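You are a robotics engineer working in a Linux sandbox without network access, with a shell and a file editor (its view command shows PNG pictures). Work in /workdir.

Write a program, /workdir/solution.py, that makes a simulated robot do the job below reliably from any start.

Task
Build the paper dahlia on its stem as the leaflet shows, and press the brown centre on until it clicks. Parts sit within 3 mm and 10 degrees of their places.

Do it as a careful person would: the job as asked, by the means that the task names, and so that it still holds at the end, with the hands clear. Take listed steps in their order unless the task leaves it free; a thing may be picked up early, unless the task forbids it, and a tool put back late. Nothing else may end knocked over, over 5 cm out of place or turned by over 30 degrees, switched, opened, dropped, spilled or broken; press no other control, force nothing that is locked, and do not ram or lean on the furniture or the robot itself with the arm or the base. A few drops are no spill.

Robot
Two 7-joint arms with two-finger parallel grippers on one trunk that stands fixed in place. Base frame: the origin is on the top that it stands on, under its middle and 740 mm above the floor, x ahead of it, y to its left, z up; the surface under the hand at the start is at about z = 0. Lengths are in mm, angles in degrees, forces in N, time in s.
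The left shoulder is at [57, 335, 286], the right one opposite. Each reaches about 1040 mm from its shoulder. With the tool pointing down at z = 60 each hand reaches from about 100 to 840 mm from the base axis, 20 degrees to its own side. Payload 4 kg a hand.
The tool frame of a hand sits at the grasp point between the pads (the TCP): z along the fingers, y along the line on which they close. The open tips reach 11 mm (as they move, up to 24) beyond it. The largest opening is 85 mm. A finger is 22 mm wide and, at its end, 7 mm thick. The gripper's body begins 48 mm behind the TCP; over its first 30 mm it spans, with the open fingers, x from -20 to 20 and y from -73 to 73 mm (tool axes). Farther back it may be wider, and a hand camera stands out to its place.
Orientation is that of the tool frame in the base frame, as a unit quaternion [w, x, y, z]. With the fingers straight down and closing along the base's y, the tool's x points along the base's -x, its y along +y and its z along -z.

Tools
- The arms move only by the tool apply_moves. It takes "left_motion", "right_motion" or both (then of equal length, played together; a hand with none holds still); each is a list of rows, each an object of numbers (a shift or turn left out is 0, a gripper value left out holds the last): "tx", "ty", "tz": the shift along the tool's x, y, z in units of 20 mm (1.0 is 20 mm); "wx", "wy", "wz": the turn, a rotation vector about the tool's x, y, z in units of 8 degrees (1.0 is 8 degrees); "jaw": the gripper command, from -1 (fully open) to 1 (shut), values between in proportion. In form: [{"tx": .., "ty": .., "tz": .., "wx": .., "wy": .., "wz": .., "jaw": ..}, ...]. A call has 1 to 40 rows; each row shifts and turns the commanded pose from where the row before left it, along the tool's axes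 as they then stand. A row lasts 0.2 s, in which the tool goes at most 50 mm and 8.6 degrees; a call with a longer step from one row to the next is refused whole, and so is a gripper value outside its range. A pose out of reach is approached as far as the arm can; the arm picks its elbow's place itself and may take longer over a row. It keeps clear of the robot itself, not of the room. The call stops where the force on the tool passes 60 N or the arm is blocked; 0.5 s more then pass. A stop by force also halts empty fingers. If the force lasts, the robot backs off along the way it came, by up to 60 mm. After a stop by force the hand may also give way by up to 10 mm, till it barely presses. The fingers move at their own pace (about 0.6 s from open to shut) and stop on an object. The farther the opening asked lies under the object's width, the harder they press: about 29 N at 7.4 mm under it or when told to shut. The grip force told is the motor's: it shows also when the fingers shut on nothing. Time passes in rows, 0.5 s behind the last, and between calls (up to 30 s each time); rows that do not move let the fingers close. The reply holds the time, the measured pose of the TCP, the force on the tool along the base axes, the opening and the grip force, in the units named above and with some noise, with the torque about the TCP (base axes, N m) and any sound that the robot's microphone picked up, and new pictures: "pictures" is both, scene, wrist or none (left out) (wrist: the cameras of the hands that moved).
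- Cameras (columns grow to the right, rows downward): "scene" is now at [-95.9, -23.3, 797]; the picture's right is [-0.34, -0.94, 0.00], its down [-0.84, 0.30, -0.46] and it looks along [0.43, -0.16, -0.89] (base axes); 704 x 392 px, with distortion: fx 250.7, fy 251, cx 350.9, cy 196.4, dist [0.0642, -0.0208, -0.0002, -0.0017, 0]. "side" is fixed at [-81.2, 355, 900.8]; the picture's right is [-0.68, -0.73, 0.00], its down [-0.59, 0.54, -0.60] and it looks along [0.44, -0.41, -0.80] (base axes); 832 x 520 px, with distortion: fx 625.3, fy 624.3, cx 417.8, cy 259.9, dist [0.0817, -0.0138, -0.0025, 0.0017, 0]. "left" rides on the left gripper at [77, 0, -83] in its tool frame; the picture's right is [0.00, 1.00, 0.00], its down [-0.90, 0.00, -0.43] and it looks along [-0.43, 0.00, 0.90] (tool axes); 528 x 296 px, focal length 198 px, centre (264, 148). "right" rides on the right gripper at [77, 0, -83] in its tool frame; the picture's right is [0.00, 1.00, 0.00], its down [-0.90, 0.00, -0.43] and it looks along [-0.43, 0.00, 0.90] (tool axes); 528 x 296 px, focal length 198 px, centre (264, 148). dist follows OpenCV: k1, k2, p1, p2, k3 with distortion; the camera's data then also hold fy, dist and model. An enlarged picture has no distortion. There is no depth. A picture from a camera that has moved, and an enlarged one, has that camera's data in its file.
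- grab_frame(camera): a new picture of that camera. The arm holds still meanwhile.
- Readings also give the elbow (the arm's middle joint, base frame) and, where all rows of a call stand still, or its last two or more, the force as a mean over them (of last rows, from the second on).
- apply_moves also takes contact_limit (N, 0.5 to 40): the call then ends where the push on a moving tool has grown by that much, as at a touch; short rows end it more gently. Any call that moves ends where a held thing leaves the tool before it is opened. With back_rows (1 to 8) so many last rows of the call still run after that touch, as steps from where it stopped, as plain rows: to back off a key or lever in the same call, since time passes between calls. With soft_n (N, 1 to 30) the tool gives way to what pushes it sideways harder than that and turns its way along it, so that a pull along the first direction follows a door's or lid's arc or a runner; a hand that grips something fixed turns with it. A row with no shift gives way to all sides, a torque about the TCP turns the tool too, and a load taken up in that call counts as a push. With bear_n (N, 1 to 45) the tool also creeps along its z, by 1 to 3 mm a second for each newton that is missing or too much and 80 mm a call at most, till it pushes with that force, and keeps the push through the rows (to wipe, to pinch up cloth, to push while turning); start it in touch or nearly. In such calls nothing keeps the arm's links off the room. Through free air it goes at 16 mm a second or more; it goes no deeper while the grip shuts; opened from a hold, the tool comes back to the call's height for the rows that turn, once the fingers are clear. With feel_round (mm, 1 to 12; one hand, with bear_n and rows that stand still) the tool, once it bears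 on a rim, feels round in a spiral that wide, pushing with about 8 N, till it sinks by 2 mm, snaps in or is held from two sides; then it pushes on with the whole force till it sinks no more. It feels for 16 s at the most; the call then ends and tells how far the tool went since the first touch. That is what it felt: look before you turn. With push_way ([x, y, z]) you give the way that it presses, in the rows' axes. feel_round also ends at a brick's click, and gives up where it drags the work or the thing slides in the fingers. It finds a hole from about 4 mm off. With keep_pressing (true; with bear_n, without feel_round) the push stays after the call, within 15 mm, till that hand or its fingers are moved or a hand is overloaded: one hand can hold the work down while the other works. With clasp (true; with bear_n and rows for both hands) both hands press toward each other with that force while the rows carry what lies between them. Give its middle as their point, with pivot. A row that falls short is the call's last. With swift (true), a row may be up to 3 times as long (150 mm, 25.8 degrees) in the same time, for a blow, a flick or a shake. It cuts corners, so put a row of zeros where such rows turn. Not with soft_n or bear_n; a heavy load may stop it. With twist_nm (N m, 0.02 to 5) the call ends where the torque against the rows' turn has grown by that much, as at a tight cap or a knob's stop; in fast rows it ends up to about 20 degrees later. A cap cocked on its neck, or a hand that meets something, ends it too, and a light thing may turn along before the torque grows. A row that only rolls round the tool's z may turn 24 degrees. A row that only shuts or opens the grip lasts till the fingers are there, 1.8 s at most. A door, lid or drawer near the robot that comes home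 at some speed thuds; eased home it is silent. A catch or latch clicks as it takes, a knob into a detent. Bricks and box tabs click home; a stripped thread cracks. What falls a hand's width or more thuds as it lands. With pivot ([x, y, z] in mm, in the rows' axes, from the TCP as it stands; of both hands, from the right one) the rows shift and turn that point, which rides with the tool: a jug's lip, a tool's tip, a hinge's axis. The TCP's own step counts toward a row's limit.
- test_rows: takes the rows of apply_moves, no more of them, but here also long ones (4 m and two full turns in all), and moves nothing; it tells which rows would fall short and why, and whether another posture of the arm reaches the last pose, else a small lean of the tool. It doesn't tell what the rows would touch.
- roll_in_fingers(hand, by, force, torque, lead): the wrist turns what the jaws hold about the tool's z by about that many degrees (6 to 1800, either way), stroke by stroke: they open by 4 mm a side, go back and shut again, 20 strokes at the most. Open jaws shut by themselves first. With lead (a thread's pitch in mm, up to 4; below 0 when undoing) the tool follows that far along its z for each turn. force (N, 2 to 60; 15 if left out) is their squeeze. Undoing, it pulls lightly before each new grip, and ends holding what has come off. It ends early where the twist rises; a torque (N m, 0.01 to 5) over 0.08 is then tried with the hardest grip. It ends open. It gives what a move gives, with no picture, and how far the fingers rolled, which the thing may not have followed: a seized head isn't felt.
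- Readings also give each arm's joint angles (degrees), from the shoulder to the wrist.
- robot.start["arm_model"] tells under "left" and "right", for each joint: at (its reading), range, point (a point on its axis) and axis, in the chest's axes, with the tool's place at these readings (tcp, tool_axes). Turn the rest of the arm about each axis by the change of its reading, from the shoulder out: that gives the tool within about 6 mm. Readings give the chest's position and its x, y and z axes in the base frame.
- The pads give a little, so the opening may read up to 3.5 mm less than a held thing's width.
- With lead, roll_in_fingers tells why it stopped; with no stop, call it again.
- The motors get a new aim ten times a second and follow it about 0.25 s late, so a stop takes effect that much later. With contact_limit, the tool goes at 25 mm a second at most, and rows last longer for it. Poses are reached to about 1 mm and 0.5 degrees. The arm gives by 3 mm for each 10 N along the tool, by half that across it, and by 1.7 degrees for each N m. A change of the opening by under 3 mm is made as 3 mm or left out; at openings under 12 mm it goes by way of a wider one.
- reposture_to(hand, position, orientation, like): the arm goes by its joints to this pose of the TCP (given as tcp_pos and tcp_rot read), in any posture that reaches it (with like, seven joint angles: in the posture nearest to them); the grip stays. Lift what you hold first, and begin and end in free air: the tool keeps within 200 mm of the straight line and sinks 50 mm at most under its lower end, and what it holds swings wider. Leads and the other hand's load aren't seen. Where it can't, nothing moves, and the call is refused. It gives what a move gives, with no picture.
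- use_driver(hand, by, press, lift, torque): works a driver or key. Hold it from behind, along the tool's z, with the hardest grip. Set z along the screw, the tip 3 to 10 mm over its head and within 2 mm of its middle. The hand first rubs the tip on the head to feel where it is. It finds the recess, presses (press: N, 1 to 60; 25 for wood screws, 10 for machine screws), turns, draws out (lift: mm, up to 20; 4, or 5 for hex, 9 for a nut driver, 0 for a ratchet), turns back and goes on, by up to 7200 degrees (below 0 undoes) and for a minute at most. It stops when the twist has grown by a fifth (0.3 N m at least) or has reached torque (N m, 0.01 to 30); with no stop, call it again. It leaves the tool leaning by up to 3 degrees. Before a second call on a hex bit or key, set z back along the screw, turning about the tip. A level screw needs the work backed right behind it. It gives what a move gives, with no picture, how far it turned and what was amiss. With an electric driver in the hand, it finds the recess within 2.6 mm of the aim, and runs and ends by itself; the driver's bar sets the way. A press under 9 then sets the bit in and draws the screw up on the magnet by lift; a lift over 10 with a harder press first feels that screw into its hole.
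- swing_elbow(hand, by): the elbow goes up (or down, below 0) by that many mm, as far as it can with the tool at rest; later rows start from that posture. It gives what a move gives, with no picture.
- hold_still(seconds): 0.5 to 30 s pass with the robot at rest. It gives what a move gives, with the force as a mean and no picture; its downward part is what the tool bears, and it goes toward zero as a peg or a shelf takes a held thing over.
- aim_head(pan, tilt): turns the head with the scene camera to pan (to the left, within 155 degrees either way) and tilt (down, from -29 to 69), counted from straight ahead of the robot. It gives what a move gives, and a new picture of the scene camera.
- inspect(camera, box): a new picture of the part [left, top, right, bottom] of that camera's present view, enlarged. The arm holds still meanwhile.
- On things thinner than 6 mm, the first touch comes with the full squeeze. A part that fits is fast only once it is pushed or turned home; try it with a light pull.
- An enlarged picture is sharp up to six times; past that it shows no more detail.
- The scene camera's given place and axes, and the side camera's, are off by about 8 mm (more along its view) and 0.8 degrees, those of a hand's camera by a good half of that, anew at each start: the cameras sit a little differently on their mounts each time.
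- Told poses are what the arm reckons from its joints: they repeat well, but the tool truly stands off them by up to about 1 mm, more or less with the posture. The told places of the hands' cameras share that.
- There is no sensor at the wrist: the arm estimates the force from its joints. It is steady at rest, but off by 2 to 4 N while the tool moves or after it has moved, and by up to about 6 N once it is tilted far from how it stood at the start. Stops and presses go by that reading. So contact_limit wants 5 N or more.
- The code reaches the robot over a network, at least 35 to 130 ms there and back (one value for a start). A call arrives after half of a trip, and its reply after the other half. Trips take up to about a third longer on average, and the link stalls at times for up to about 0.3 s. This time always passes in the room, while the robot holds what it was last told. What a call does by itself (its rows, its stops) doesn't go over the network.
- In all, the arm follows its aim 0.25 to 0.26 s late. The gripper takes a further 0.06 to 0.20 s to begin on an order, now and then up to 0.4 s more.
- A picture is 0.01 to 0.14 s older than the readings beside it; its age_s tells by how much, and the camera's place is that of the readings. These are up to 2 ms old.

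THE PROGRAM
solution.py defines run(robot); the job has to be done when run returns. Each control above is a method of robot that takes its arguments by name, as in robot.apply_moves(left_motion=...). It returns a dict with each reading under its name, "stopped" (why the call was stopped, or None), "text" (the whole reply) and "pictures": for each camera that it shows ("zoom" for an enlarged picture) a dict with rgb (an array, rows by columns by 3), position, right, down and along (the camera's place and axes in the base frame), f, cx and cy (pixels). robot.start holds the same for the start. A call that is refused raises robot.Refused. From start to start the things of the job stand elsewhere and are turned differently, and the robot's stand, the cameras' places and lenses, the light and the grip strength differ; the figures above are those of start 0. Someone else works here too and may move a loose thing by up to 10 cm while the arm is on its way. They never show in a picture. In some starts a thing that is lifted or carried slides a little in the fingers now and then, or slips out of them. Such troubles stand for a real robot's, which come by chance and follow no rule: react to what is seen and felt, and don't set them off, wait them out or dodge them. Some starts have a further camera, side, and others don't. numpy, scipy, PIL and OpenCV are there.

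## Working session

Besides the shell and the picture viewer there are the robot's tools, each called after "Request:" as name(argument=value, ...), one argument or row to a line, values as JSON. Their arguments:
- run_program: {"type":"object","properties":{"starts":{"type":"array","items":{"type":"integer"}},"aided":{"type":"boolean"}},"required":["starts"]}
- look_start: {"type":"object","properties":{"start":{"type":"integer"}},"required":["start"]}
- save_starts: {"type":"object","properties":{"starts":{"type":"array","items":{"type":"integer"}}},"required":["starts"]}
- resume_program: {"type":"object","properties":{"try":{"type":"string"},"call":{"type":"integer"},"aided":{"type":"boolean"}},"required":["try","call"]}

Start 0 reads:
time: 0.0
left_tcp_pos: [410.0, 207.3, 329.8]
left_tcp_rot: [-0.001, 0.0, 1.0, 0.0]
left_ft_force: [0.0, 0.0, 0.0]
left_ft_torque: [0.0, 0.0, 0.0]
left_width: 85.0
left_grasp_force: 0.2
left_joint angles: [-30.4, 19.5, -67.5, 91.3, 18.2, 81.5, 141.3]
left_elbow: [172.0, 406.0, 684.0]
right_tcp_pos: [479.5, -255.5, 316.5]
right_tcp_rot: [0.0, 0.0, 1.0, 0.0]
right_ft_force: [0.0, 0.0, 0.0]
right_ft_torque: [0.0, 0.0, 0.0]
right_width: 85.0
right_grasp_force: 0.0
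right_joint angles: [-29.8, 27.8, -62.9, 84.0, 24.7, 83.1, 146.7]
right_elbow: [221.1, -433.0, 660.8]
chest position: [0.0, -0.1, 285.7]
chest axes: [[1.0, 0.0004, 0.0], [-0.0004, 1.0, 0.0], [0.0, 0.0, 1.0]]
head pan, tilt: [-20.0, 62.8]
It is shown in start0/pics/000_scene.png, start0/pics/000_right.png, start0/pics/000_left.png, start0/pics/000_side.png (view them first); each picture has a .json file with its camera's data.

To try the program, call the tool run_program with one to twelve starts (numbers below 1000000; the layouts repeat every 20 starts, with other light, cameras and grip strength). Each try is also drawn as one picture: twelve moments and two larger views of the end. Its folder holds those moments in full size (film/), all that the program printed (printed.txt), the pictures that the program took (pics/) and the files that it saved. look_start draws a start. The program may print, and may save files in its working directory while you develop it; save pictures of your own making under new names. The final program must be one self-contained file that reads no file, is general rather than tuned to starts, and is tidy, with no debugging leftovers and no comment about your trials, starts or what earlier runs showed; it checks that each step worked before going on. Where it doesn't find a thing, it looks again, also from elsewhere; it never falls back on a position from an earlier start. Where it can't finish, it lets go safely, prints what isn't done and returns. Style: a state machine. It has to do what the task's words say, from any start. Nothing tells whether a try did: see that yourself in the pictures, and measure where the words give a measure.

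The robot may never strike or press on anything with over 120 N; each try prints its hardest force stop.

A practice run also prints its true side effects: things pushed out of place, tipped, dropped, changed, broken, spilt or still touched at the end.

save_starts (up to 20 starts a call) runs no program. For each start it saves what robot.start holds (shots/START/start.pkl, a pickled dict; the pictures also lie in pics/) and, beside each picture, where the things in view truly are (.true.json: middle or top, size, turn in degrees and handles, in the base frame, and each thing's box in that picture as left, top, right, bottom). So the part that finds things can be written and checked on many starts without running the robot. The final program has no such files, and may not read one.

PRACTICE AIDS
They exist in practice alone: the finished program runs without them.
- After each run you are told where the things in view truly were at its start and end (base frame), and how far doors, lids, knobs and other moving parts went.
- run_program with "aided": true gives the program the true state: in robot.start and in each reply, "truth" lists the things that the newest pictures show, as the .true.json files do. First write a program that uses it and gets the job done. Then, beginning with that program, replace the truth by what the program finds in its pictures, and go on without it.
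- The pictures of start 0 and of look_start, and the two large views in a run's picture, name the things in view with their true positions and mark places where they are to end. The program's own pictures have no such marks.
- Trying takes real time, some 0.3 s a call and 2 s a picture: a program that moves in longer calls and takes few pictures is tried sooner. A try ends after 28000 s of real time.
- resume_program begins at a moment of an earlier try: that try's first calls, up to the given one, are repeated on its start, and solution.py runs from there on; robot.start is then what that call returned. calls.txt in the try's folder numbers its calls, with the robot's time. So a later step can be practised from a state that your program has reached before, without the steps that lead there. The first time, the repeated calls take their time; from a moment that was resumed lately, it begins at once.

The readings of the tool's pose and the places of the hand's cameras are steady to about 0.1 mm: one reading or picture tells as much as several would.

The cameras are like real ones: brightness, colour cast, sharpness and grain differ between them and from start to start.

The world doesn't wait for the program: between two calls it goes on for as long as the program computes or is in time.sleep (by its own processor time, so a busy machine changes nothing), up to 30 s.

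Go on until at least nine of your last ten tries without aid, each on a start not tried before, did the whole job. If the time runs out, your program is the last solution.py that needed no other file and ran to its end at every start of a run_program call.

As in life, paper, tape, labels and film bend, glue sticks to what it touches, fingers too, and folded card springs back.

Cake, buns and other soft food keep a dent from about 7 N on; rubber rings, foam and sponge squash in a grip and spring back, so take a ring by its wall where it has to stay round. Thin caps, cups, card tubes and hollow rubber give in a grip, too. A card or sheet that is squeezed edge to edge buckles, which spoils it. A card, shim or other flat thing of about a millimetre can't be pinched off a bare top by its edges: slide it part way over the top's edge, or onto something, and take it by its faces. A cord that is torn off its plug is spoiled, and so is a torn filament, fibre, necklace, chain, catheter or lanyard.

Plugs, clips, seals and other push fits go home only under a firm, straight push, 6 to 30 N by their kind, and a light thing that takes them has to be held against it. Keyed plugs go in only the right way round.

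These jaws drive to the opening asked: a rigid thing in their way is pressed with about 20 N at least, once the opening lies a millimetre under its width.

```bash
cd /workdir; ls -laR . | head -50; cat start0/pics/*.json; nproc; free -g; python3 -c "import cv2, numpy, scipy; print(cv2.__version__, numpy.__version__, scipy.__version__)"
```

```text
.:
total 16
drwxr-xr-x  4 agent agent 4096 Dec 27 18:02 .
drwxr-xr-x 22 root  root  4096 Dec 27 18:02 ..
drwxr-xr-x  2 agent agent 4096 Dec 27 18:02 pics
drwxr-xr-x  3 agent agent 4096 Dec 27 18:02 start0

./pics:
total 8
drwxr-xr-x 2 agent agent 4096 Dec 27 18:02 .
drwxr-xr-x 4 agent agent 4096 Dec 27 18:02 ..

./start0:
total 12
drwxr-xr-x 3 agent agent 4096 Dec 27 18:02 .
drwxr-xr-x 4 agent agent 4096 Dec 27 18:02 ..
drwxr-xr-x 2 agent agent 4096 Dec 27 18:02 pics

./start0/pics:
total 1404
drwxr-xr-x 2 agent agent   4096 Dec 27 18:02 .
drwxr-xr-x 3 agent agent   4096 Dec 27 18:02 ..
-rw-r--r-- 1 agent agent    190 Jan  1  1970 000_left.json
-rw-r--r-- 1 agent agent 240436 Jan  1  1970 000_left.png
-rw-r--r-- 1 agent agent    195 Jan  1  1970 000_right.json
-rw-r--r-- 1 agent agent 198303 Jan  1  1970 000_right.png
-rw-r--r-- 1 agent agent    274 Jan  1  1970 000_scene.json
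-rw-r--r-- 1 agent agent 347698 Jan  1  1970 000_scene.png
-rw-r--r-- 1 agent agent    274 Jan  1  1970 000_side.json
-rw-r--r-- 1 agent agent 619767 Jan  1  1970 000_side.png
{"position": [333.3, 206.1, 413.3], "right": [0.001, 1.0, -0.0], "down": [0.9032, -0.0009, 0.4291], "along": [0.4291, -0.0005, -0.9032], "f": 198.5, "cx": 264.0, "cy": 148.0, "age_s": 0.045}{"position": [403.1, -255.1, 398.7], "right": [0.0008, 1.0, -0.0001], "down": [0.9024, -0.0007, 0.4307], "along": [0.4307, -0.0005, -0.9024], "f": 198.5, "cx": 264.0, "cy": 148.0, "age_s": 0.021}{"position": [-95.9, -23.3, 797.0], "right": [-0.341, -0.9401, 0.0], "down": [-0.8357, 0.3031, -0.4579], "along": [0.4304, -0.1561, -0.889], "f": 250.7, "cx": 350.9, "cy": 196.4, "fy": 251.0, "dist": [0.0642, -0.0208, -0.0002, -0.0017, 0], "model": "radial", "age_s": 0.053}{"position": [-81.2, 355.0, 900.8], "right": [-0.6798, -0.7334, 0.0], "down": [-0.5869, 0.544, -0.5997], "along": [0.4398, -0.4077, -0.8002], "f": 625.3, "cx": 417.8, "cy": 259.9, "fy": 624.3, "dist": [0.0817, -0.0138, -0.0025, 0.0017, 0], "model": "radial", "age_s": 0.028}2
               total        used        free      shared  buff/cache   available
Mem:               3           0           3           0           0           3
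Swap:              0           0           0
4.12.0 2.3.5 1.16.1
```

View /workdir/start0/pics/000_scene.png

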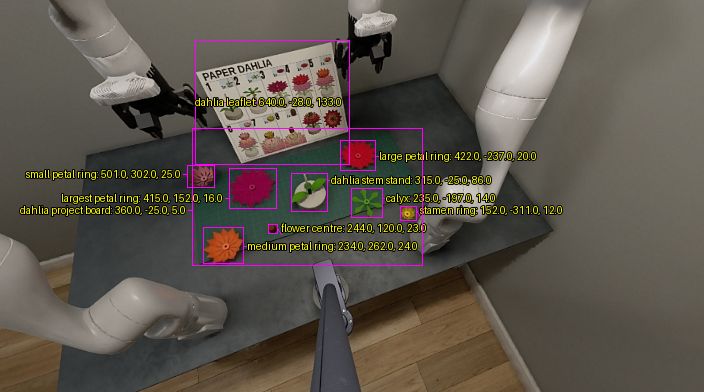

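View /workdir/start0/pics/000_side.png

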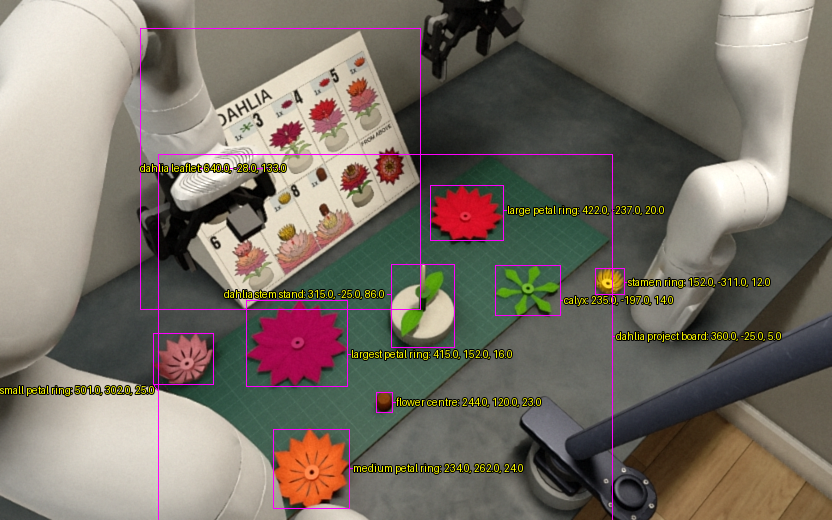

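View /workdir/start0/pics/000_left.png

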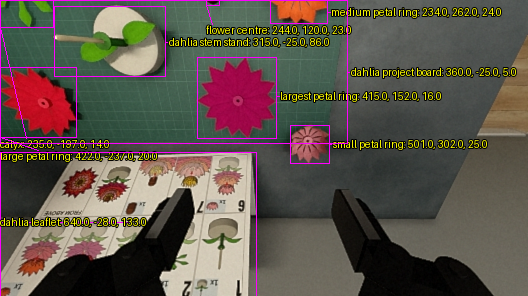

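View /workdir/start0/pics/000_right.png

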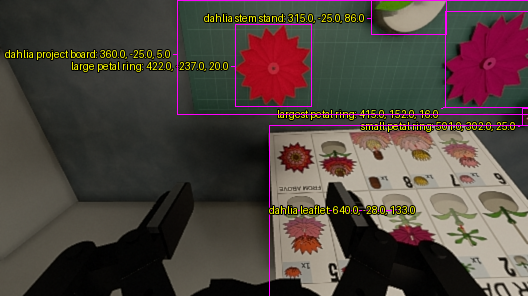

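Request:
save_starts(
  starts=[0,1,2,3,4,5,6,7,8,9,10,11,12,13,14,15,16,17,18,19],
)

```text
shots/0: start.pkl, pics/000_scene.true.json, pics/000_right.true.json, pics/000_left.true.json, pics/000_side.true.json
shots/1: start.pkl, pics/000_scene.true.json, pics/000_right.true.json, pics/000_left.true.json, pics/000_side.true.json
shots/2: start.pkl, pics/000_scene.true.json, pics/000_right.true.json, pics/000_left.true.json, pics/000_side.true.json
shots/3: start.pkl, pics/000_scene.true.json, pics/000_right.true.json, pics/000_left.true.json, pics/000_side.true.json
shots/4: start.pkl, pics/000_scene.true.json, pics/000_right.true.json, pics/000_left.true.json, pics/000_side.true.json
shots/5: start.pkl, pics/000_scene.true.json, pics/000_right.true.json, pics/000_left.true.json, pics/000_side.true.json
shots/6: start.pkl, pics/000_scene.true.json, pics/000_right.true.json, pics/000_left.true.json, pics/000_side.true.json
shots/7: start.pkl, pics/000_scene.true.json, pics/000_right.true.json, pics/000_left.true.json, pics/000_side.true.json
shots/8: start.pkl, pics/000_scene.true.json, pics/000_right.true.json, pics/000_left.true.json, pics/000_side.true.json
shots/9: start.pkl, pics/000_scene.true.json, pics/000_right.true.json, pics/000_left.true.json, pics/000_side.true.json
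shots/10: start.pkl, pics/000_scene.true.json, pics/000_right.true.json, pics/000_left.true.json, pics/000_side.true.json
shots/11: start.pkl, pics/000_scene.true.json, pics/000_right.true.json, pics/000_left.true.json, pics/000_side.true.json
shots/12: start.pkl, pics/000_scene.true.json, pics/000_right.true.json, pics/000_left.true.json, pics/000_side.true.json
shots/13: start.pkl, pics/000_scene.true.json, pics/000_right.true.json, pics/000_left.true.json, pics/000_side.true.json
shots/14: start.pkl, pics/000_scene.true.json, pics/000_right.true.json, pics/000_left.true.json, pics/000_side.true.json
shots/15: start.pkl, pics/000_scene.true.json, pics/000_right.true.json, pics/000_left.true.json, pics/000_side.true.json
shots/16: start.pkl, pics/000_scene.true.json, pics/000_right.true.json, pics/000_left.true.json, pics/000_side.true.json
shots/17: start.pkl, pics/000_scene.true.json, pics/000_right.true.json, pics/000_left.true.json, pics/000_side.true.json
shots/18: start.pkl, pics/000_scene.true.json, pics/000_right.true.json, pics/000_left.true.json, pics/000_side.true.json
shots/19: start.pkl, pics/000_scene.true.json, pics/000_right.true.json, pics/000_left.true.json, pics/000_side.true.json
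```

Request:
look_start(
  start=1,
)

```text
time: 0.0
left_tcp_pos: [540.2, 55.6, 306.4]
left_tcp_rot: [0.0, 0.001, 1.0, 0.0]
left_ft_force: [0.0, 0.0, 0.0]
left_ft_torque: [0.0, 0.0, 0.0]
left_width: 85.2
left_grasp_force: 0.0
left_joint angles: [19.0, 36.5, -22.7, 57.7, 13.3, 88.0, 142.1]
left_elbow: [297.2, 255.0, 625.0]
right_tcp_pos: [376.7, -263.8, 329.2]
right_tcp_rot: [0.0, 0.0, 1.0, 0.0]
right_ft_force: [0.0, 0.0, 0.0]
right_ft_torque: [0.0, 0.0, 0.0]
right_width: 85.2
right_grasp_force: 0.0
right_joint angles: [121.3, -31.9, 74.5, 101.7, 30.7, 88.1, 129.4]
right_elbow: [181.9, -510.0, 646.1]
chest position: [-0.2, 0.2, 285.7]
chest axes: [[1.0, 0.0, 0.0], [0.0, 1.0, 0.0], [0.0, 0.0, 1.0]]
head pan, tilt: [-16.8, 63.2]
pictures: runs/002_start1/pics/000_scene.png, runs/002_start1/pics/000_right.png, runs/002_start1/pics/000_left.png, runs/002_start1/pics/000_side.png
```

```bash
cd /workdir; ls shots/0 shots/0/pics; cat shots/0/pics/000_scene.true.json; python3 -c "
import pickle
s=pickle.load(open('shots/0/start.pkl','rb'))
for k,v in s.items():
    if k=='pictures':
        for c,p in v.items(): print(c,{a:(b if a!='rgb' else b.shape) for a,b in p.items()})
    else: print(k,v)
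"
```

```text
shots/0:
pics
start.pkl

shots/0/pics:
000_left.json
000_left.png
000_left.true.json
000_right.json
000_right.png
000_right.true.json
000_scene.json
000_scene.png
000_scene.true.json
000_side.json
000_side.png
000_side.true.json
{"time_s": 0.0, "things": [{"name": "calyx", "centre": [235.0, -197.0, 14.0], "size": [112.0, 98.0, 10.0], "yaw": 175.0, "tilt": 0, "foot_top_z": [9.0, 19.0], "box": [351, 188, 382, 217]}, {"name": "largest petal ring", "centre": [415.0, 152.0, 16.0], "size": [156.0, 158.0, 13.0], "yaw": -90.0, "tilt": 0, "foot_top_z": [9.0, 22.0], "box": [229, 168, 276, 208]}, {"name": "large petal ring", "centre": [422.0, -237.0, 20.0], "size": [133.0, 135.0, 22.0], "yaw": -90.0, "tilt": 0, "foot_top_z": [9.0, 31.0], "box": [340, 140, 375, 170]}, {"name": "medium petal ring", "centre": [234.0, 262.0, 24.0], "size": [112.0, 105.0, 30.0], "yaw": -35.0, "tilt": 0, "foot_top_z": [9.0, 39.0], "box": [203, 227, 243, 263]}, {"name": "small petal ring", "centre": [501.0, 302.0, 25.0], "size": [86.0, 80.0, 32.0], "yaw": 64.0, "tilt": 0, "foot_top_z": [9.0, 41.0], "box": [187, 165, 214, 187]}, {"name": "stamen ring", "centre": [152.0, -311.0, 12.0], "size": [49.0, 47.0, 24.0], "yaw": 20.0, "tilt": 0, "foot_top_z": [0.0, 24.0], "box": [400, 206, 416, 220]}, {"name": "flower centre", "centre": [244.0, 120.0, 23.0], "size": [24.0, 24.0, 27.0], "yaw": -56.0, "tilt": 0, "foot_top_z": [9.0, 36.0], "box": [268, 224, 277, 233]}, {"name": "dahlia leaflet", "centre": [640.0, -28.0, 133.0], "size": [420.0, 193.0, 265.0], "yaw": -88.0, "tilt": 0, "foot_top_z": [0.0, 265.0], "box": [195, 40, 349, 164]}, {"name": "dahlia stem stand", "centre": [315.0, -25.0, 86.0], "size": [132.0, 104.0, 155.0], "yaw": -90.0, "tilt": 0, "foot_top_z": [9.0, 164.0], "box": [291, 173, 327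, 211]}, {"name": "dahlia project board", "centre": [360.0, -25.0, 5.0], "size": [740.0, 300.0, 9.0], "yaw": -90.0, "tilt": 0, "foot_top_z": [0.0, 9.0], "box": [192, 128, 422, 265]}]}stopped None
text time: 0.0
left_tcp_pos: [410.0, 207.3, 329.8]
left_tcp_rot: [-0.001, 0.0, 1.0, 0.0]
left_ft_force: [0.0, 0.0, 0.0]
left_ft_torque: [0.0, 0.0, 0.0]
left_width: 85.0
left_grasp_force: 0.2
left_joint angles: [-30.4, 19.5, -67.5, 91.3, 18.2, 81.5, 141.3]
left_elbow: [172.0, 406.0, 684.0]
right_tcp_pos: [479.5, -255.5, 316.5]
right_tcp_rot: [0.0, 0.0, 1.0, 0.0]
right_ft_force: [0.0, 0.0, 0.0]
right_ft_torque: [0.0, 0.0, 0.0]
right_width: 85.0
right_grasp_force: 0.0
right_joint angles: [-29.8, 27.8, -62.9, 84.0, 24.7, 83.1, 146.7]
right_elbow: [221.1, -433.0, 660.8]
chest position: [0.0, -0.1, 285.7]
chest axes: [[1.0, 0.0004, 0.0], [-0.0004, 1.0, 0.0], [0.0, 0.0, 1.0]]
head pan, tilt: [-20.0, 62.8]
time 0.0
left_tcp_pos [410.0, 207.3, 329.8]
left_tcp_rot [-0.001, 0.0, 1.0, 0.0]
left_ft_force [0.0, 0.0, 0.0]
left_ft_torque [0.0, 0.0, 0.0]
left_width 85.0
left_grasp_force 0.2
left_joint angles [-30.4, 19.5, -67.5, 91.3, 18.2, 81.5, 141.3]
left_elbow [172.0, 406.0, 684.0]
right_tcp_pos [479.5, -255.5, 316.5]
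right_tcp_rot [0.0, 0.0, 1.0, 0.0]
right_ft_force [0.0, 0.0, 0.0]
right_ft_torque [0.0, 0.0, 0.0]
right_width 85.0
right_grasp_force 0.0
right_joint angles [-29.8, 27.8, -62.9, 84.0, 24.7, 83.1, 146.7]
right_elbow [221.1, -433.0, 660.8]
chest position [0.0, -0.1, 285.7]
chest axes [[1.0, 0.0004, 0.0], [-0.0004, 1.0, 0.0], [0.0, 0.0, 1.0]]
head pan, tilt [-20.0, 62.8]
scene {'position': array([-95.9, -23.3, 797. ]), 'right': array([-0.341 , -0.9401,  0.    ]), 'down': array([-0.8357,  0.3031, -0.4579]), 'along': array([ 0.4304, -0.1561, -0.889 ]), 'f': 250.7, 'cx': 350.9, 'cy': 196.4, 'fy': 251.0, 'dist': array([ 0.0642, -0.0208, -0.0002, -0.0017,  0.    ]), 'model': 'radial', 'age_s': 0.053, 'rgb': (392, 704, 3)}
right {'position': array([ 403.1, -255.1,  398.7]), 'right': array([ 8.e-04,  1.e+00, -1.e-04]), 'down': array([ 9.024e-01, -7.000e-04,  4.307e-01]), 'along': array([ 4.307e-01, -5.000e-04, -9.024e-01]), 'f': 198.5, 'cx': 264.0, 'cy': 148.0, 'age_s': 0.021, 'rgb': (296, 528, 3)}
left {'position': array([333.3, 206.1, 413.3]), 'right': array([ 0.001,  1.   , -0.   ]), 'down': array([ 9.032e-01, -9.000e-04,  4.291e-01]), 'along': array([ 4.291e-01, -5.000e-04, -9.032e-01]), 'f': 198.5, 'cx': 264.0, 'cy': 148.0, 'age_s': 0.045, 'rgb': (296, 528, 3)}
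side {'position': array([-81.2, 355. , 900.8]), 'right': array([-0.6798, -0.7334,  0.    ]), 'down': array([-0.5869,  0.544 , -0.5997]), 'along': array([ 0.4398, -0.4077, -0.8002]), 'f': 625.3, 'cx': 417.8, 'cy': 259.9, 'fy': 624.3, 'dist': array([ 0.0817, -0.0138, -0.0025,  0.0017,  0.    ]), 'model': 'radial', 'age_s': 0.028, 'rgb': (520, 832, 3)}
arm_model {'left': {'at': [-30.38, 19.52, -67.46, 91.32, 18.15, 81.46, 141.33], 'range': [[-175.0, 175.0], [-126.0, 126.0], [-175.0, 175.0], [2.0, 145.0], [-175.0, 175.0], [-117.0, 117.0], [-175.0, 175.0]], 'point': [[60.0, 330.0, -128.3], [57.3, 334.6, 0.0], [114.7, 375.7, 198.3], [171.8, 406.3, 398.6], [329.1, 272.6, 369.3], [410.8, 207.1, 353.4], [410.5, 207.0, 186.0]], 'axis': [[0.0, 0.0, -1.0], [-0.5057, 0.8627, 0.0], [0.2883, 0.169, 0.9425], [0.5572, 0.7709, -0.3087], [0.7719, -0.6178, -0.1498], [0.6248, 0.7808, -0.0007], [-0.0015, 0.0003, -1.0]], 'slides': [False, False, False, False, False, False, False], 'tcp': [410.2, 207.0, 43.9], 'tool_axes': [[-1.0, 0.0, 0.0015], [0.0, 1.0, 0.0003], [-0.0015, 0.0003, -1.0]]}, 'right': {'at': [-29.8, 27.76, -62.89, 84.03, 24.68, 83.12, 146.74], 'range': [[-175.0, 175.0], [-126.0, 126.0], [-175.0, 175.0], [2.0, 145.0], [-175.0, 175.0], [-117.0, 117.0], [-175.0, 175.0]], 'point': [[60.0, -330.0, -128.3], [57.3, -334.7, 0.0], [139.2, -388.9, 186.2], [221.3, -432.6, 375.0], [391.4, -314.0, 352.8], [479.3, -256.2, 340.2], [479.3, -255.9, 172.8]], 'axis': [[0.0, 0.0, 1.0], [0.497, 0.8678, 0.0], [-0.4042, 0.2315, -0.8849], [-0.457, 0.7869, 0.4147], [-0.8301, -0.5448, 0.119], [-0.5487, 0.836, 0.0001], [-0.0006, -0.0005, 1.0]], 'slides': [False, False, False, False, False, False, False], 'tcp': [479.3, -255.9, 30.7], 'tool_axes': [[-1.0, -0.0003, -0.0006], [-0.0003, 1.0, 0.0005], [0.0006,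 0.0005, -1.0]]}}
```

View /workdir/runs/002_start1/pics/000_side.png

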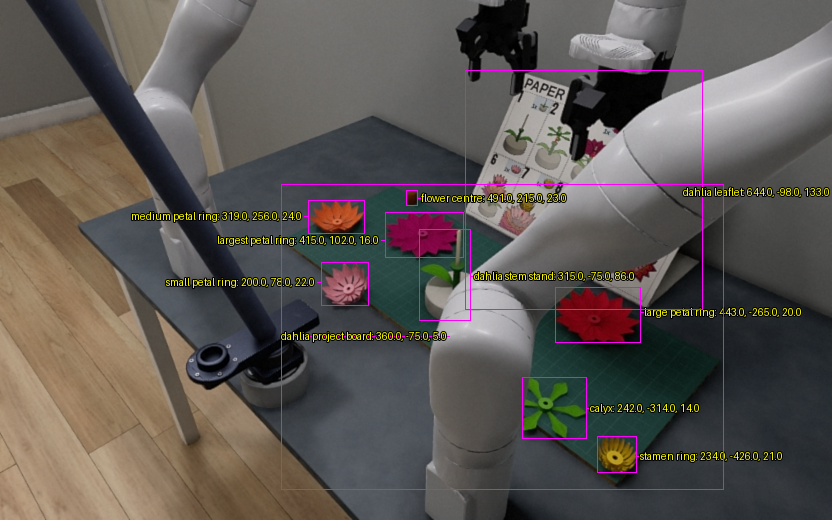

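```bash
cd /workdir; cat > tab.py <<'E'
import json,glob,pickle,numpy as np,cv2
ims=[]
for s in range(20):
    th={}
    for f in glob.glob(f'shots/{s}/pics/*.true.json'):
        for t in json.load(open(f))['things']: th[t['name']]=t
    st=pickle.load(open(f'shots/{s}/start.pkl','rb'))
    print(s,'L',st['left_tcp_pos'],'R',st['right_tcp_pos'],st['head pan, tilt'],st['chest position'], st['pictures']['scene']['position'], st['pictures']['scene']['f'],st['pictures']['left']['f'])
    for n in sorted(th):
        t=th[n]; print('   ',n.ljust(22),t['centre'],t['size'],t['yaw'],t['tilt'],t['foot_top_z'])
    ims.append(st['pictures']['scene']['rgb'][:,:,::-1])
for k in range(2):
    rows=[np.hstack(ims[k*10+i*2:k*10+i*2+2]) for i in range(5)]
    cv2.imwrite(f'pics/sheet{k}.png',np.vstack(rows))
E
python3 tab.py
```

```text
0 L [410.0, 207.3, 329.8] R [479.5, -255.5, 316.5] [-20.0, 62.8] [0.0, -0.1, 285.7] [-95.9 -23.3 797. ] 250.7 198.5
    calyx                  [235.0, -197.0, 14.0] [112.0, 98.0, 10.0] 175.0 0 [9.0, 19.0]
    dahlia leaflet         [640.0, -28.0, 133.0] [420.0, 193.0, 265.0] -88.0 0 [0.0, 265.0]
    dahlia project board   [360.0, -25.0, 5.0] [740.0, 300.0, 9.0] -90.0 0 [0.0, 9.0]
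    dahlia stem stand      [315.0, -25.0, 86.0] [132.0, 104.0, 155.0] -90.0 0 [9.0, 164.0]
    flower centre          [244.0, 120.0, 23.0] [24.0, 24.0, 27.0] -56.0 0 [9.0, 36.0]
    large petal ring       [422.0, -237.0, 20.0] [133.0, 135.0, 22.0] -90.0 0 [9.0, 31.0]
    largest petal ring     [415.0, 152.0, 16.0] [156.0, 158.0, 13.0] -90.0 0 [9.0, 22.0]
    medium petal ring      [234.0, 262.0, 24.0] [112.0, 105.0, 30.0] -35.0 0 [9.0, 39.0]
    small petal ring       [501.0, 302.0, 25.0] [86.0, 80.0, 32.0] 64.0 0 [9.0, 41.0]
    stamen ring            [152.0, -311.0, 12.0] [49.0, 47.0, 24.0] 20.0 0 [0.0, 24.0]
1 L [540.2, 55.6, 306.4] R [376.7, -263.8, 329.2] [-16.8, 63.2] [-0.2, 0.2, 285.7] [-95.2 -19.5 796.4] 269.2 198.5
    calyx                  [242.0, -314.0, 14.0] [112.0, 98.0, 10.0] -177.0 0 [9.0, 19.0]
    dahlia leaflet         [644.0, -98.0, 133.0] [420.0, 193.0, 265.0] -91.0 0 [0.0, 265.0]
    dahlia project board   [360.0, -75.0, 5.0] [740.0, 300.0, 9.0] -90.0 0 [0.0, 9.0]
    dahlia stem stand      [315.0, -75.0, 86.0] [132.0, 104.0, 155.0] -90.0 0 [9.0, 164.0]
    flower centre          [491.0, 215.0, 23.0] [24.0, 24.0, 27.0] 5.0 0 [9.0, 36.0]
    large petal ring       [443.0, -265.0, 20.0] [133.0, 135.0, 22.0] 95.0 0 [9.0, 31.0]
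    largest petal ring     [415.0, 102.0, 16.0] [156.0, 158.0, 13.0] -90.0 0 [9.0, 22.0]
    medium petal ring      [319.0, 256.0, 24.0] [112.0, 105.0, 30.0] -97.0 0 [9.0, 39.0]
    small petal ring       [200.0, 78.0, 22.0] [86.0, 80.0, 32.0] -44.0 22 [-15.0, 60.0]
    stamen ring            [234.0, -426.0, 21.0] [49.0, 47.0, 24.0] -118.0 0 [9.0, 33.0]
2 L [424.7, 176.9, 280.6] R [424.6, -175.2, 350.8] [2.4, 62.9] [-0.0, 0.1, 285.7] [-92.    2.8 796.8] 265.6 198.5
    calyx                  [197.0, -232.0, 14.0] [112.0, 98.0, 10.0] 94.0 0 [9.0, 19.0]
    dahlia leaflet         [584.0, 60.0, 133.0] [420.0, 193.0, 265.0] -90.0 0 [0.0, 265.0]
    dahlia project board   [310.0, 25.0, 5.0] [740.0, 300.0, 9.0] -90.0 0 [0.0, 9.0]
    dahlia stem stand      [265.0, 25.0, 86.0] [132.0, 104.0, 155.0] -90.0 0 [9.0, 164.0]
    flower centre          [447.0, 329.0, 23.0] [24.0, 24.0, 27.0] -56.0 0 [9.0, 36.0]
    large petal ring       [372.0, -187.0, 20.0] [133.0, 135.0, 22.0] -90.0 0 [9.0, 31.0]
    largest petal ring     [365.0, 202.0, 16.0] [156.0, 158.0, 13.0] -90.0 0 [9.0, 22.0]
    medium petal ring      [200.0, 331.0, 24.0] [112.0, 105.0, 30.0] 16.0 0 [9.0, 39.0]
    small petal ring       [220.0, 175.0, 25.0] [86.0, 80.0, 32.0] -90.0 0 [9.0, 41.0]
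    stamen ring            [200.0, -340.0, 21.0] [49.0, 47.0, 24.0] -95.0 0 [9.0, 33.0]
3 L [443.1, 123.4, 282.9] R [377.3, -263.6, 348.0] [-0.7, 63.0] [0.2, -0.0, 285.9] [-92.1  -0.9 796.7] 263.0 198.5
    calyx                  [199.0, -260.0, 11.0] [112.0, 98.0, 10.0] -53.0 10 [-7.0, 29.0]
    dahlia leaflet         [638.0, -61.0, 133.0] [420.0, 193.0, 265.0] -91.0 0 [0.0, 265.0]
    dahlia project board   [360.0, -75.0, 5.0] [740.0, 300.0, 9.0] -90.0 0 [0.0, 9.0]
    dahlia stem stand      [315.0, -75.0, 86.0] [132.0, 104.0, 155.0] -90.0 0 [9.0, 164.0]
    flower centre          [501.0, 234.0, 23.0] [24.0, 24.0, 27.0] 116.0 0 [9.0, 36.0]
    large petal ring       [404.0, -277.0, 20.0] [133.0, 135.0, 22.0] 10.0 0 [9.0, 31.0]
    largest petal ring     [415.0, 102.0, 16.0] [156.0, 158.0, 13.0] -90.0 0 [9.0, 22.0]
    medium petal ring      [214.0, 255.0, 24.0] [112.0, 105.0, 30.0] 51.0 0 [9.0, 39.0]
    small petal ring       [270.0, 75.0, 25.0] [86.0, 80.0, 32.0] -90.0 0 [9.0, 41.0]
    stamen ring            [230.0, -429.0, 21.0] [49.0, 47.0, 24.0] -70.0 0 [9.0, 33.0]
4 L [456.3, 58.0, 369.6] R [370.0, -272.9, 323.3] [-4.5, 67.5] [-0.1, 0.0, 286.0] [-98.7  -4.9 791.5] 310.4 198.5
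    calyx                  [245.0, -298.0, 14.0] [112.0, 98.0, 10.0] -18.0 0 [9.0, 19.0]
    dahlia leaflet         [648.0, -137.0, 133.0] [420.0, 193.0, 265.0] -90.0 0 [0.0, 265.0]
    dahlia project board   [360.0, -125.0, 5.0] [740.0, 300.0, 9.0] -90.0 0 [0.0, 9.0]
    dahlia stem stand      [315.0, -125.0, 86.0] [132.0, 104.0, 155.0] -90.0 0 [9.0, 164.0]
    flower centre          [506.0, 223.0, 23.0] [24.0, 24.0, 27.0] 166.0 0 [9.0, 36.0]
    large petal ring       [430.0, -286.0, 20.0] [133.0, 135.0, 22.0] 95.0 0 [9.0, 31.0]
    largest petal ring     [415.0, 52.0, 16.0] [156.0, 158.0, 13.0] -90.0 0 [9.0, 22.0]
    medium petal ring      [250.0, 230.0, 24.0] [112.0, 105.0, 30.0] 61.0 0 [9.0, 39.0]
    small petal ring       [226.0, 3.0, 25.0] [86.0, 80.0, 32.0] -174.0 0 [9.0, 41.0]
    stamen ring            [196.0, -458.0, 15.0] [49.0, 47.0, 24.0] 94.0 23 [-5.0, 36.0]
5 L [429.2, 164.1, 342.1] R [425.5, -174.9, 368.0] [17.0, 66.6] [-0.2, -0.0, 285.9] [-99.9  18.3 792.5] 272.8 198.5
    calyx                  [243.0, -180.0, 14.0] [112.0, 98.0, 10.0] 58.0 0 [9.0, 19.0]
    dahlia leaflet         [643.0, 28.0, 133.0] [420.0, 193.0, 265.0] -91.0 0 [0.0, 265.0]
    dahlia project board   [360.0, -25.0, 5.0] [740.0, 300.0, 9.0] -90.0 0 [0.0, 9.0]
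    dahlia stem stand      [315.0, -25.0, 86.0] [132.0, 104.0, 155.0] -90.0 0 [9.0, 164.0]
    flower centre          [452.0, 252.0, 23.0] [24.0, 24.0, 27.0] 6.0 0 [9.0, 36.0]
    large petal ring       [448.0, -240.0, 20.0] [133.0, 135.0, 22.0] -84.0 0 [9.0, 31.0]
    largest petal ring     [446.0, 140.0, 16.0] [156.0, 158.0, 13.0] 179.0 0 [9.0, 22.0]
    medium petal ring      [241.0, 368.0, 18.0] [112.0, 105.0, 30.0] 66.0 13 [-13.0, 50.0]
    small petal ring       [288.0, 218.0, 25.0] [86.0, 80.0, 32.0] 59.0 0 [9.0, 41.0]
    stamen ring            [262.0, -366.0, 21.0] [49.0, 47.0, 24.0] 95.0 0 [9.0, 33.0]
6 L [405.9, 216.0, 343.2] R [421.1, -183.7, 357.0] [5.0, 61.2] [-0.1, -0.1, 285.7] [-90.    6.2 798.8] 314.5 198.5
    calyx                  [265.0, -187.0, 14.0] [112.0, 98.0, 10.0] -172.0 0 [9.0, 19.0]
    dahlia leaflet         [641.0, -57.0, 133.0] [420.0, 193.0, 265.0] -89.0 0 [0.0, 265.0]
    dahlia project board   [360.0, -25.0, 5.0] [740.0, 300.0, 9.0] -90.0 0 [0.0, 9.0]
    dahlia stem stand      [315.0, -25.0, 86.0] [132.0, 104.0, 155.0] -90.0 0 [9.0, 164.0]
    flower centre          [477.0, 304.0, 23.0] [24.0, 24.0, 27.0] -37.0 0 [9.0, 36.0]
    large petal ring       [455.0, -208.0, 20.0] [133.0, 135.0, 22.0] -91.0 0 [9.0, 31.0]
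    largest petal ring     [415.0, 152.0, 16.0] [156.0, 158.0, 13.0] -90.0 0 [9.0, 22.0]
    medium petal ring      [246.0, 319.0, 24.0] [112.0, 105.0, 30.0] -18.0 0 [9.0, 39.0]
    small petal ring       [233.0, 115.0, 25.0] [86.0, 80.0, 32.0] -34.0 0 [9.0, 41.0]
    stamen ring            [240.0, -317.0, 21.0] [49.0, 47.0, 24.0] -132.0 0 [9.0, 33.0]
7 L [415.7, 196.7, 337.0] R [503.4, -206.5, 266.6] [-17.0, 55.7] [-0.0, 0.0, 285.7] [-86.1 -22.6 805.9] 244.0 198.5
    calyx                  [275.0, -206.0, 14.0] [112.0, 98.0, 10.0] -164.0 0 [9.0, 19.0]
    dahlia leaflet         [629.0, -10.0, 133.0] [420.0, 193.0, 265.0] -91.0 0 [0.0, 265.0]
    dahlia project board   [360.0, -25.0, 5.0] [740.0, 300.0, 9.0] -90.0 0 [0.0, 9.0]
    dahlia stem stand      [315.0, -25.0, 86.0] [132.0, 104.0, 155.0] -90.0 0 [9.0, 164.0]
    flower centre          [449.0, 274.0, 23.0] [24.0, 24.0, 27.0] -54.0 0 [9.0, 36.0]
    large petal ring       [422.0, -237.0, 20.0] [133.0, 135.0, 22.0] -90.0 0 [9.0, 31.0]
    largest petal ring     [415.0, 152.0, 16.0] [156.0, 158.0, 13.0] -90.0 0 [9.0, 22.0]
    medium petal ring      [241.0, 344.0, 24.0] [112.0, 105.0, 30.0] 127.0 0 [9.0, 39.0]
    small petal ring       [229.0, 179.0, 25.0] [86.0, 80.0, 32.0] 144.0 0 [9.0, 41.0]
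    stamen ring            [225.0, -371.0, 21.0] [49.0, 47.0, 24.0] -105.0 0 [9.0, 33.0]
8 L [426.7, 171.2, 342.0] R [490.6, -234.9, 317.3] [-8.0, 67.1] [-0.0, -0.3, 285.8] [-98.5  -8.7 792. ] 313.1 198.5
    calyx                  [208.0, -204.0, 14.0] [112.0, 98.0, 10.0] -80.0 14 [-5.0, 32.0]
    dahlia leaflet         [640.0, -22.0, 133.0] [420.0, 193.0, 265.0] -92.0 0 [0.0, 265.0]
    dahlia project board   [360.0, -25.0, 5.0] [740.0, 300.0, 9.0] -90.0 0 [0.0, 9.0]
    dahlia stem stand      [315.0, -25.0, 86.0] [132.0, 104.0, 155.0] -90.0 0 [9.0, 164.0]
    flower centre          [383.0, 273.0, 23.0] [24.0, 24.0, 27.0] 75.0 0 [9.0, 36.0]
    large petal ring       [444.0, -192.0, 20.0] [133.0, 135.0, 22.0] 5.0 0 [9.0, 31.0]
    largest petal ring     [415.0, 152.0, 16.0] [156.0, 158.0, 13.0] -90.0 0 [9.0, 22.0]
    medium petal ring      [310.0, 362.0, 19.0] [112.0, 105.0, 30.0] -175.0 15 [-9.0, 47.0]
    small petal ring       [270.0, 125.0, 25.0] [86.0, 80.0, 32.0] -90.0 0 [9.0, 41.0]
    stamen ring            [291.0, -344.0, 21.0] [49.0, 47.0, 24.0] -91.0 0 [9.0, 33.0]
9 L [401.6, 224.0, 316.2] R [437.3, -143.0, 268.4] [7.2, 62.6] [-0.1, -0.0, 285.9] [-92.1   8.5 797.1] 247.9 198.5
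    calyx                  [252.0, -164.0, 14.0] [112.0, 98.0, 10.0] -13.0 0 [9.0, 19.0]
    dahlia leaflet         [630.0, -25.0, 133.0] [420.0, 193.0, 265.0] -91.0 0 [0.0, 265.0]
    dahlia project board   [360.0, -25.0, 5.0] [740.0, 300.0, 9.0] -90.0 0 [0.0, 9.0]
    dahlia stem stand      [315.0, -25.0, 86.0] [132.0, 104.0, 155.0] -90.0 0 [9.0, 164.0]
    flower centre          [477.0, 298.0, 23.0] [24.0, 24.0, 27.0] -164.0 0 [9.0, 36.0]
    large petal ring       [422.0, -237.0, 20.0] [133.0, 135.0, 22.0] -90.0 0 [9.0, 31.0]
    largest petal ring     [412.0, 144.0, 16.0] [156.0, 158.0, 13.0] 92.0 0 [9.0, 22.0]
    medium petal ring      [251.0, 282.0, 24.0] [112.0, 105.0, 30.0] 167.0 0 [9.0, 39.0]
    small petal ring       [241.0, 144.0, 25.0] [86.0, 80.0, 32.0] 95.0 0 [9.0, 41.0]
    stamen ring            [196.0, -306.0, 15.0] [49.0, 47.0, 24.0] 158.0 22 [-7.0, 38.0]
10 L [455.7, 61.9, 367.4] R [430.9, -332.6, 316.4] [-2.1, 59.7] [-0.2, -0.1, 285.9] [-87.8  -2.7 800.6] 314.7 198.5
    calyx                  [192.0, -276.0, 14.0] [112.0, 98.0, 10.0] -7.0 0 [9.0, 19.0]
    dahlia leaflet         [584.0, -143.0, 133.0] [420.0, 193.0, 265.0] -88.0 0 [0.0, 265.0]
    dahlia project board   [310.0, -125.0, 5.0] [740.0, 300.0, 9.0] -90.0 0 [0.0, 9.0]
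    dahlia stem stand      [265.0, -125.0, 86.0] [132.0, 104.0, 155.0] -90.0 0 [9.0, 164.0]
    flower centre          [356.0, 242.0, 23.0] [24.0, 24.0, 27.0] -4.0 0 [9.0, 36.0]
    large petal ring       [372.0, -337.0, 20.0] [133.0, 135.0, 22.0] -90.0 0 [9.0, 31.0]
    largest petal ring     [365.0, 52.0, 16.0] [156.0, 158.0, 13.0] -90.0 0 [9.0, 22.0]
    medium petal ring      [251.0, 230.0, 24.0] [112.0, 105.0, 30.0] 2.0 0 [9.0, 39.0]
    small petal ring       [220.0, 25.0, 25.0] [86.0, 80.0, 32.0] -90.0 0 [9.0, 41.0]
    stamen ring            [252.0, -436.0, 21.0] [49.0, 47.0, 24.0] 94.0 0 [9.0, 33.0]
11 L [453.3, 79.6, 321.1] R [465.3, -281.0, 309.1] [-0.2, 60.3] [-0.1, 0.0, 285.7] [-8.860e+01 -3.000e-01  7.999e+02] 318.1 198.5
    calyx                  [246.0, -233.0, 14.0] [112.0, 98.0, 10.0] -11.0 0 [9.0, 19.0]
    dahlia leaflet         [638.0, -64.0, 133.0] [420.0, 193.0, 265.0] -92.0 0 [0.0, 265.0]
    dahlia project board   [360.0, -75.0, 5.0] [740.0, 300.0, 9.0] -90.0 0 [0.0, 9.0]
    dahlia stem stand      [315.0, -75.0, 86.0] [132.0, 104.0, 155.0] -90.0 0 [9.0, 164.0]
    flower centre          [373.0, 248.0, 23.0] [24.0, 24.0, 27.0] 175.0 0 [9.0, 36.0]
    large petal ring       [452.0, -247.0, 20.0] [133.0, 135.0, 22.0] 180.0 0 [9.0, 31.0]
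    largest petal ring     [427.0, 112.0, 16.0] [156.0, 158.0, 13.0] -173.0 0 [9.0, 22.0]
    medium petal ring      [235.0, 305.0, 21.0] [112.0, 105.0, 30.0] 179.0 21 [-12.0, 54.0]
    small petal ring       [203.0, 88.0, 23.0] [86.0, 80.0, 32.0] -163.0 26 [-14.0, 61.0]
    stamen ring            [229.0, -368.0, 21.0] [49.0, 47.0, 24.0] -89.0 0 [9.0, 33.0]
12 L [458.6, 29.7, 369.3] R [367.4, -277.9, 343.8] [-1.4, 64.5] [-0.1, -0.0, 285.8] [-94.1  -1.7 794.9] 311.9 198.5
    calyx                  [254.0, -299.0, 14.0] [112.0, 98.0, 10.0] 116.0 0 [9.0, 19.0]
    dahlia leaflet         [639.0, -149.0, 133.0] [420.0, 193.0, 265.0] -90.0 0 [0.0, 265.0]
    dahlia project board   [360.0, -125.0, 5.0] [740.0, 300.0, 9.0] -90.0 0 [0.0, 9.0]
    dahlia stem stand      [315.0, -125.0, 86.0] [132.0, 104.0, 155.0] -90.0 0 [9.0, 164.0]
    flower centre          [464.0, 241.0, 23.0] [24.0, 24.0, 27.0] -15.0 0 [9.0, 36.0]
    large petal ring       [433.0, -321.0, 20.0] [133.0, 135.0, 22.0] 151.0 0 [9.0, 31.0]
    largest petal ring     [415.0, 52.0, 16.0] [156.0, 158.0, 13.0] -90.0 0 [9.0, 22.0]
    medium petal ring      [243.0, 204.0, 24.0] [112.0, 105.0, 30.0] 54.0 0 [9.0, 39.0]
    small petal ring       [211.0, 16.0, 25.0] [86.0, 80.0, 32.0] 102.0 0 [9.0, 41.0]
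    stamen ring            [215.0, -434.0, 21.0] [49.0, 47.0, 24.0] 159.0 0 [9.0, 33.0]
13 L [338.7, 164.5, 361.3] R [425.9, -173.3, 299.4] [10.5, 62.3] [0.1, -0.1, 285.8] [-92.4  12.6 797.4] 274.0 198.5
    calyx                  [259.0, -186.0, 14.0] [112.0, 98.0, 10.0] 149.0 0 [9.0, 19.0]
    dahlia leaflet         [631.0, -37.0, 133.0] [420.0, 193.0, 265.0] -88.0 0 [0.0, 265.0]
    dahlia project board   [360.0, -25.0, 5.0] [740.0, 300.0, 9.0] -90.0 0 [0.0, 9.0]
    dahlia stem stand      [315.0, -25.0, 86.0] [132.0, 104.0, 155.0] -90.0 0 [9.0, 164.0]
    flower centre          [508.0, 283.0, 23.0] [24.0, 24.0, 27.0] 116.0 0 [9.0, 36.0]
    large petal ring       [422.0, -237.0, 20.0] [133.0, 135.0, 22.0] -90.0 0 [9.0, 31.0]
    largest petal ring     [415.0, 152.0, 16.0] [156.0, 158.0, 13.0] -90.0 0 [9.0, 22.0]
    medium petal ring      [202.0, 289.0, 22.0] [112.0, 105.0, 30.0] 59.0 21 [-18.0, 62.0]
    small petal ring       [280.0, 124.0, 25.0] [86.0, 80.0, 32.0] -90.0 0 [9.0, 41.0]
    stamen ring            [224.0, -304.0, 21.0] [49.0, 47.0, 24.0] 71.0 0 [9.0, 33.0]
14 L [489.8, 237.4, 264.7] R [448.4, -100.3, 309.1] [3.5, 61.4] [0.1, -0.1, 285.6] [-90.    4.3 798.6] 291.9 198.5
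    calyx                  [250.0, -138.0, 14.0] [112.0, 98.0, 10.0] 36.0 0 [9.0, 19.0]
    dahlia leaflet         [636.0, -35.0, 133.0] [420.0, 193.0, 265.0] -91.0 0 [0.0, 265.0]
    dahlia project board   [360.0, 25.0, 5.0] [740.0, 300.0, 9.0] -90.0 0 [0.0, 9.0]
    dahlia stem stand      [315.0, 25.0, 86.0] [132.0, 104.0, 155.0] -90.0 0 [9.0, 164.0]
    flower centre          [454.0, 323.0, 23.0] [24.0, 24.0, 27.0] 21.0 0 [9.0, 36.0]
    large petal ring       [422.0, -187.0, 20.0] [133.0, 135.0, 22.0] -90.0 0 [9.0, 31.0]
    largest petal ring     [415.0, 202.0, 16.0] [156.0, 158.0, 13.0] -90.0 0 [9.0, 22.0]
    medium petal ring      [231.0, 337.0, 24.0] [112.0, 105.0, 30.0] 71.0 0 [9.0, 39.0]
    small petal ring       [230.0, 174.0, 25.0] [86.0, 80.0, 32.0] 1.0 0 [9.0, 41.0]
    stamen ring            [262.0, -282.0, 21.0] [49.0, 47.0, 24.0] -88.0 0 [9.0, 33.0]
15 L [437.3, 141.4, 332.7] R [435.9, -145.5, 292.1] [-15.3, 61.8] [-0.0, -0.1, 285.7] [-92.9 -18.3 798. ] 262.3 198.5
    calyx                  [208.0, -195.0, 14.0] [112.0, 98.0, 10.0] 84.0 14 [-4.0, 32.0]
    dahlia leaflet         [638.0, -47.0, 133.0] [420.0, 193.0, 265.0] -90.0 0 [0.0, 265.0]
    dahlia project board   [360.0, -25.0, 5.0] [740.0, 300.0, 9.0] -90.0 0 [0.0, 9.0]
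    dahlia stem stand      [315.0, -25.0, 86.0] [132.0, 104.0, 155.0] -90.0 0 [9.0, 164.0]
    flower centre          [372.0, 332.0, 23.0] [24.0, 24.0, 27.0] -26.0 0 [9.0, 36.0]
    large petal ring       [436.0, -244.0, 20.0] [133.0, 135.0, 22.0] -172.0 0 [9.0, 31.0]
    largest petal ring     [415.0, 152.0, 16.0] [156.0, 158.0, 13.0] -90.0 0 [9.0, 22.0]
    medium petal ring      [224.0, 261.0, 24.0] [112.0, 105.0, 30.0] 104.0 0 [9.0, 39.0]
    small petal ring       [270.0, 125.0, 25.0] [86.0, 80.0, 32.0] -90.0 0 [9.0, 41.0]
    stamen ring            [238.0, -383.0, 21.0] [49.0, 47.0, 24.0] -33.0 0 [9.0, 33.0]
16 L [494.6, 225.3, 304.4] R [425.2, -175.3, 302.0] [0.6, 62.4] [0.0, -0.2, 285.9] [-9.130e+01  7.000e-01  7.973e+02] 236.8 198.5
    calyx                  [225.0, 15.0, 14.0] [112.0, 98.0, 10.0] -5.0 0 [9.0, 19.0]
    dahlia leaflet         [628.0, -109.0, 133.0] [420.0, 193.0, 265.0] -92.0 0 [0.0, 265.0]
    dahlia project board   [360.0, -125.0, 5.0] [740.0, 300.0, 9.0] -90.0 0 [0.0, 9.0]
    dahlia stem stand      [315.0, -125.0, 86.0] [132.0, 104.0, 155.0] -90.0 0 [9.0, 164.0]
    flower centre          [264.0, 107.0, 23.0] [24.0, 24.0, 27.0] 156.0 0 [9.0, 36.0]
    large petal ring       [422.0, -337.0, 20.0] [133.0, 135.0, 22.0] -90.0 0 [9.0, 31.0]
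    largest petal ring     [415.0, 52.0, 16.0] [156.0, 158.0, 13.0] -90.0 0 [9.0, 22.0]
    medium petal ring      [294.0, 262.0, 19.0] [112.0, 105.0, 30.0] 176.0 15 [-9.0, 47.0]
    small petal ring       [425.0, 233.0, 25.0] [86.0, 80.0, 32.0] -95.0 0 [9.0, 41.0]
    stamen ring            [282.0, -478.0, 21.0] [49.0, 47.0, 24.0] 75.0 0 [9.0, 33.0]
17 L [426.2, 172.4, 322.7] R [495.7, -221.6, 299.7] [0.0, 62.8] [0.1, -0.2, 285.7] [-91.8  -0.  796.9] 262.7 198.5
    calyx                  [205.0, -184.0, 13.0] [112.0, 98.0, 10.0] -17.0 14 [-8.0, 34.0]
    dahlia leaflet         [629.0, 11.0, 133.0] [420.0, 193.0, 265.0] -90.0 0 [0.0, 265.0]
    dahlia project board   [360.0, -25.0, 5.0] [740.0, 300.0, 9.0] -90.0 0 [0.0, 9.0]
    dahlia stem stand      [315.0, -25.0, 86.0] [132.0, 104.0, 155.0] -90.0 0 [9.0, 164.0]
    flower centre          [457.0, 299.0, 23.0] [24.0, 24.0, 27.0] -78.0 0 [9.0, 36.0]
    large petal ring       [422.0, -237.0, 20.0] [133.0, 135.0, 22.0] -90.0 0 [9.0, 31.0]
    largest petal ring     [415.0, 152.0, 16.0] [156.0, 158.0, 13.0] -90.0 0 [9.0, 22.0]
    medium petal ring      [259.0, 338.0, 24.0] [112.0, 105.0, 30.0] -61.0 0 [9.0, 39.0]
    small petal ring       [226.0, 161.0, 25.0] [86.0, 80.0, 32.0] -142.0 0 [9.0, 41.0]
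    stamen ring            [202.0, -318.0, 18.0] [49.0, 47.0, 24.0] -105.0 39 [-11.0, 46.0]
18 L [427.7, 168.3, 360.5] R [487.0, -241.6, 326.7] [0.5, 63.7] [0.2, -0.0, 285.9] [-9.310e+01  5.000e-01  7.958e+02] 255.5 198.5
    calyx                  [191.0, -152.0, 14.0] [112.0, 98.0, 10.0] 28.0 0 [9.0, 19.0]
    dahlia leaflet         [594.0, 50.0, 133.0] [420.0, 193.0, 265.0] -91.0 0 [0.0, 265.0]
    dahlia project board   [310.0, 25.0, 5.0] [740.0, 300.0, 9.0] -90.0 0 [0.0, 9.0]
    dahlia stem stand      [265.0, 25.0, 86.0] [132.0, 104.0, 155.0] -90.0 0 [9.0, 164.0]
    flower centre          [137.0, 83.0, 12.0] [24.0, 24.0, 27.0] 72.0 90 [-3.0, 27.0]
    large petal ring       [390.0, -156.0, 20.0] [133.0, 135.0, 22.0] 108.0 0 [9.0, 31.0]
    largest petal ring     [365.0, 202.0, 16.0] [156.0, 158.0, 13.0] -90.0 0 [9.0, 22.0]
    medium petal ring      [232.0, 393.0, 24.0] [112.0, 105.0, 30.0] 71.0 0 [9.0, 39.0]
    small petal ring       [204.0, 197.0, 25.0] [86.0, 80.0, 32.0] -170.0 0 [9.0, 41.0]
    stamen ring            [165.0, -283.0, 21.0] [49.0, 47.0, 24.0] 33.0 0 [9.0, 33.0]
19 L [439.3, 135.6, 267.7] R [471.7, -269.9, 304.2] [-8.4, 63.2] [0.1, 0.1, 285.8] [-93.   -9.9 796.4] 257.3 198.5
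    calyx                  [375.0, -364.0, 14.0] [112.0, 98.0, 10.0] 155.0 0 [9.0, 19.0]
    dahlia leaflet         [632.0, -14.0, 133.0] [420.0, 193.0, 265.0] -91.0 0 [0.0, 265.0]
    dahlia project board   [360.0, -25.0, 5.0] [740.0, 300.0, 9.0] -90.0 0 [0.0, 9.0]
    dahlia stem stand      [315.0, -25.0, 86.0] [132.0, 104.0, 155.0] -90.0 0 [9.0, 164.0]
    flower centre          [496.0, 300.0, 23.0] [24.0, 24.0, 27.0] 89.0 0 [9.0, 36.0]
    large petal ring       [447.0, -208.0, 20.0] [133.0, 135.0, 22.0] -179.0 0 [9.0, 31.0]
    largest petal ring     [415.0, 152.0, 16.0] [156.0, 158.0, 13.0] -90.0 0 [9.0, 22.0]
    medium petal ring      [204.0, 247.0, 22.0] [112.0, 105.0, 30.0] 87.0 25 [-14.0, 59.0]
    small petal ring       [270.0, 125.0, 25.0] [86.0, 80.0, 32.0] -90.0 0 [9.0, 41.0]
    stamen ring            [195.0, -333.0, 15.0] [49.0, 47.0, 24.0] 74.0 20 [-6.0, 37.0]
```

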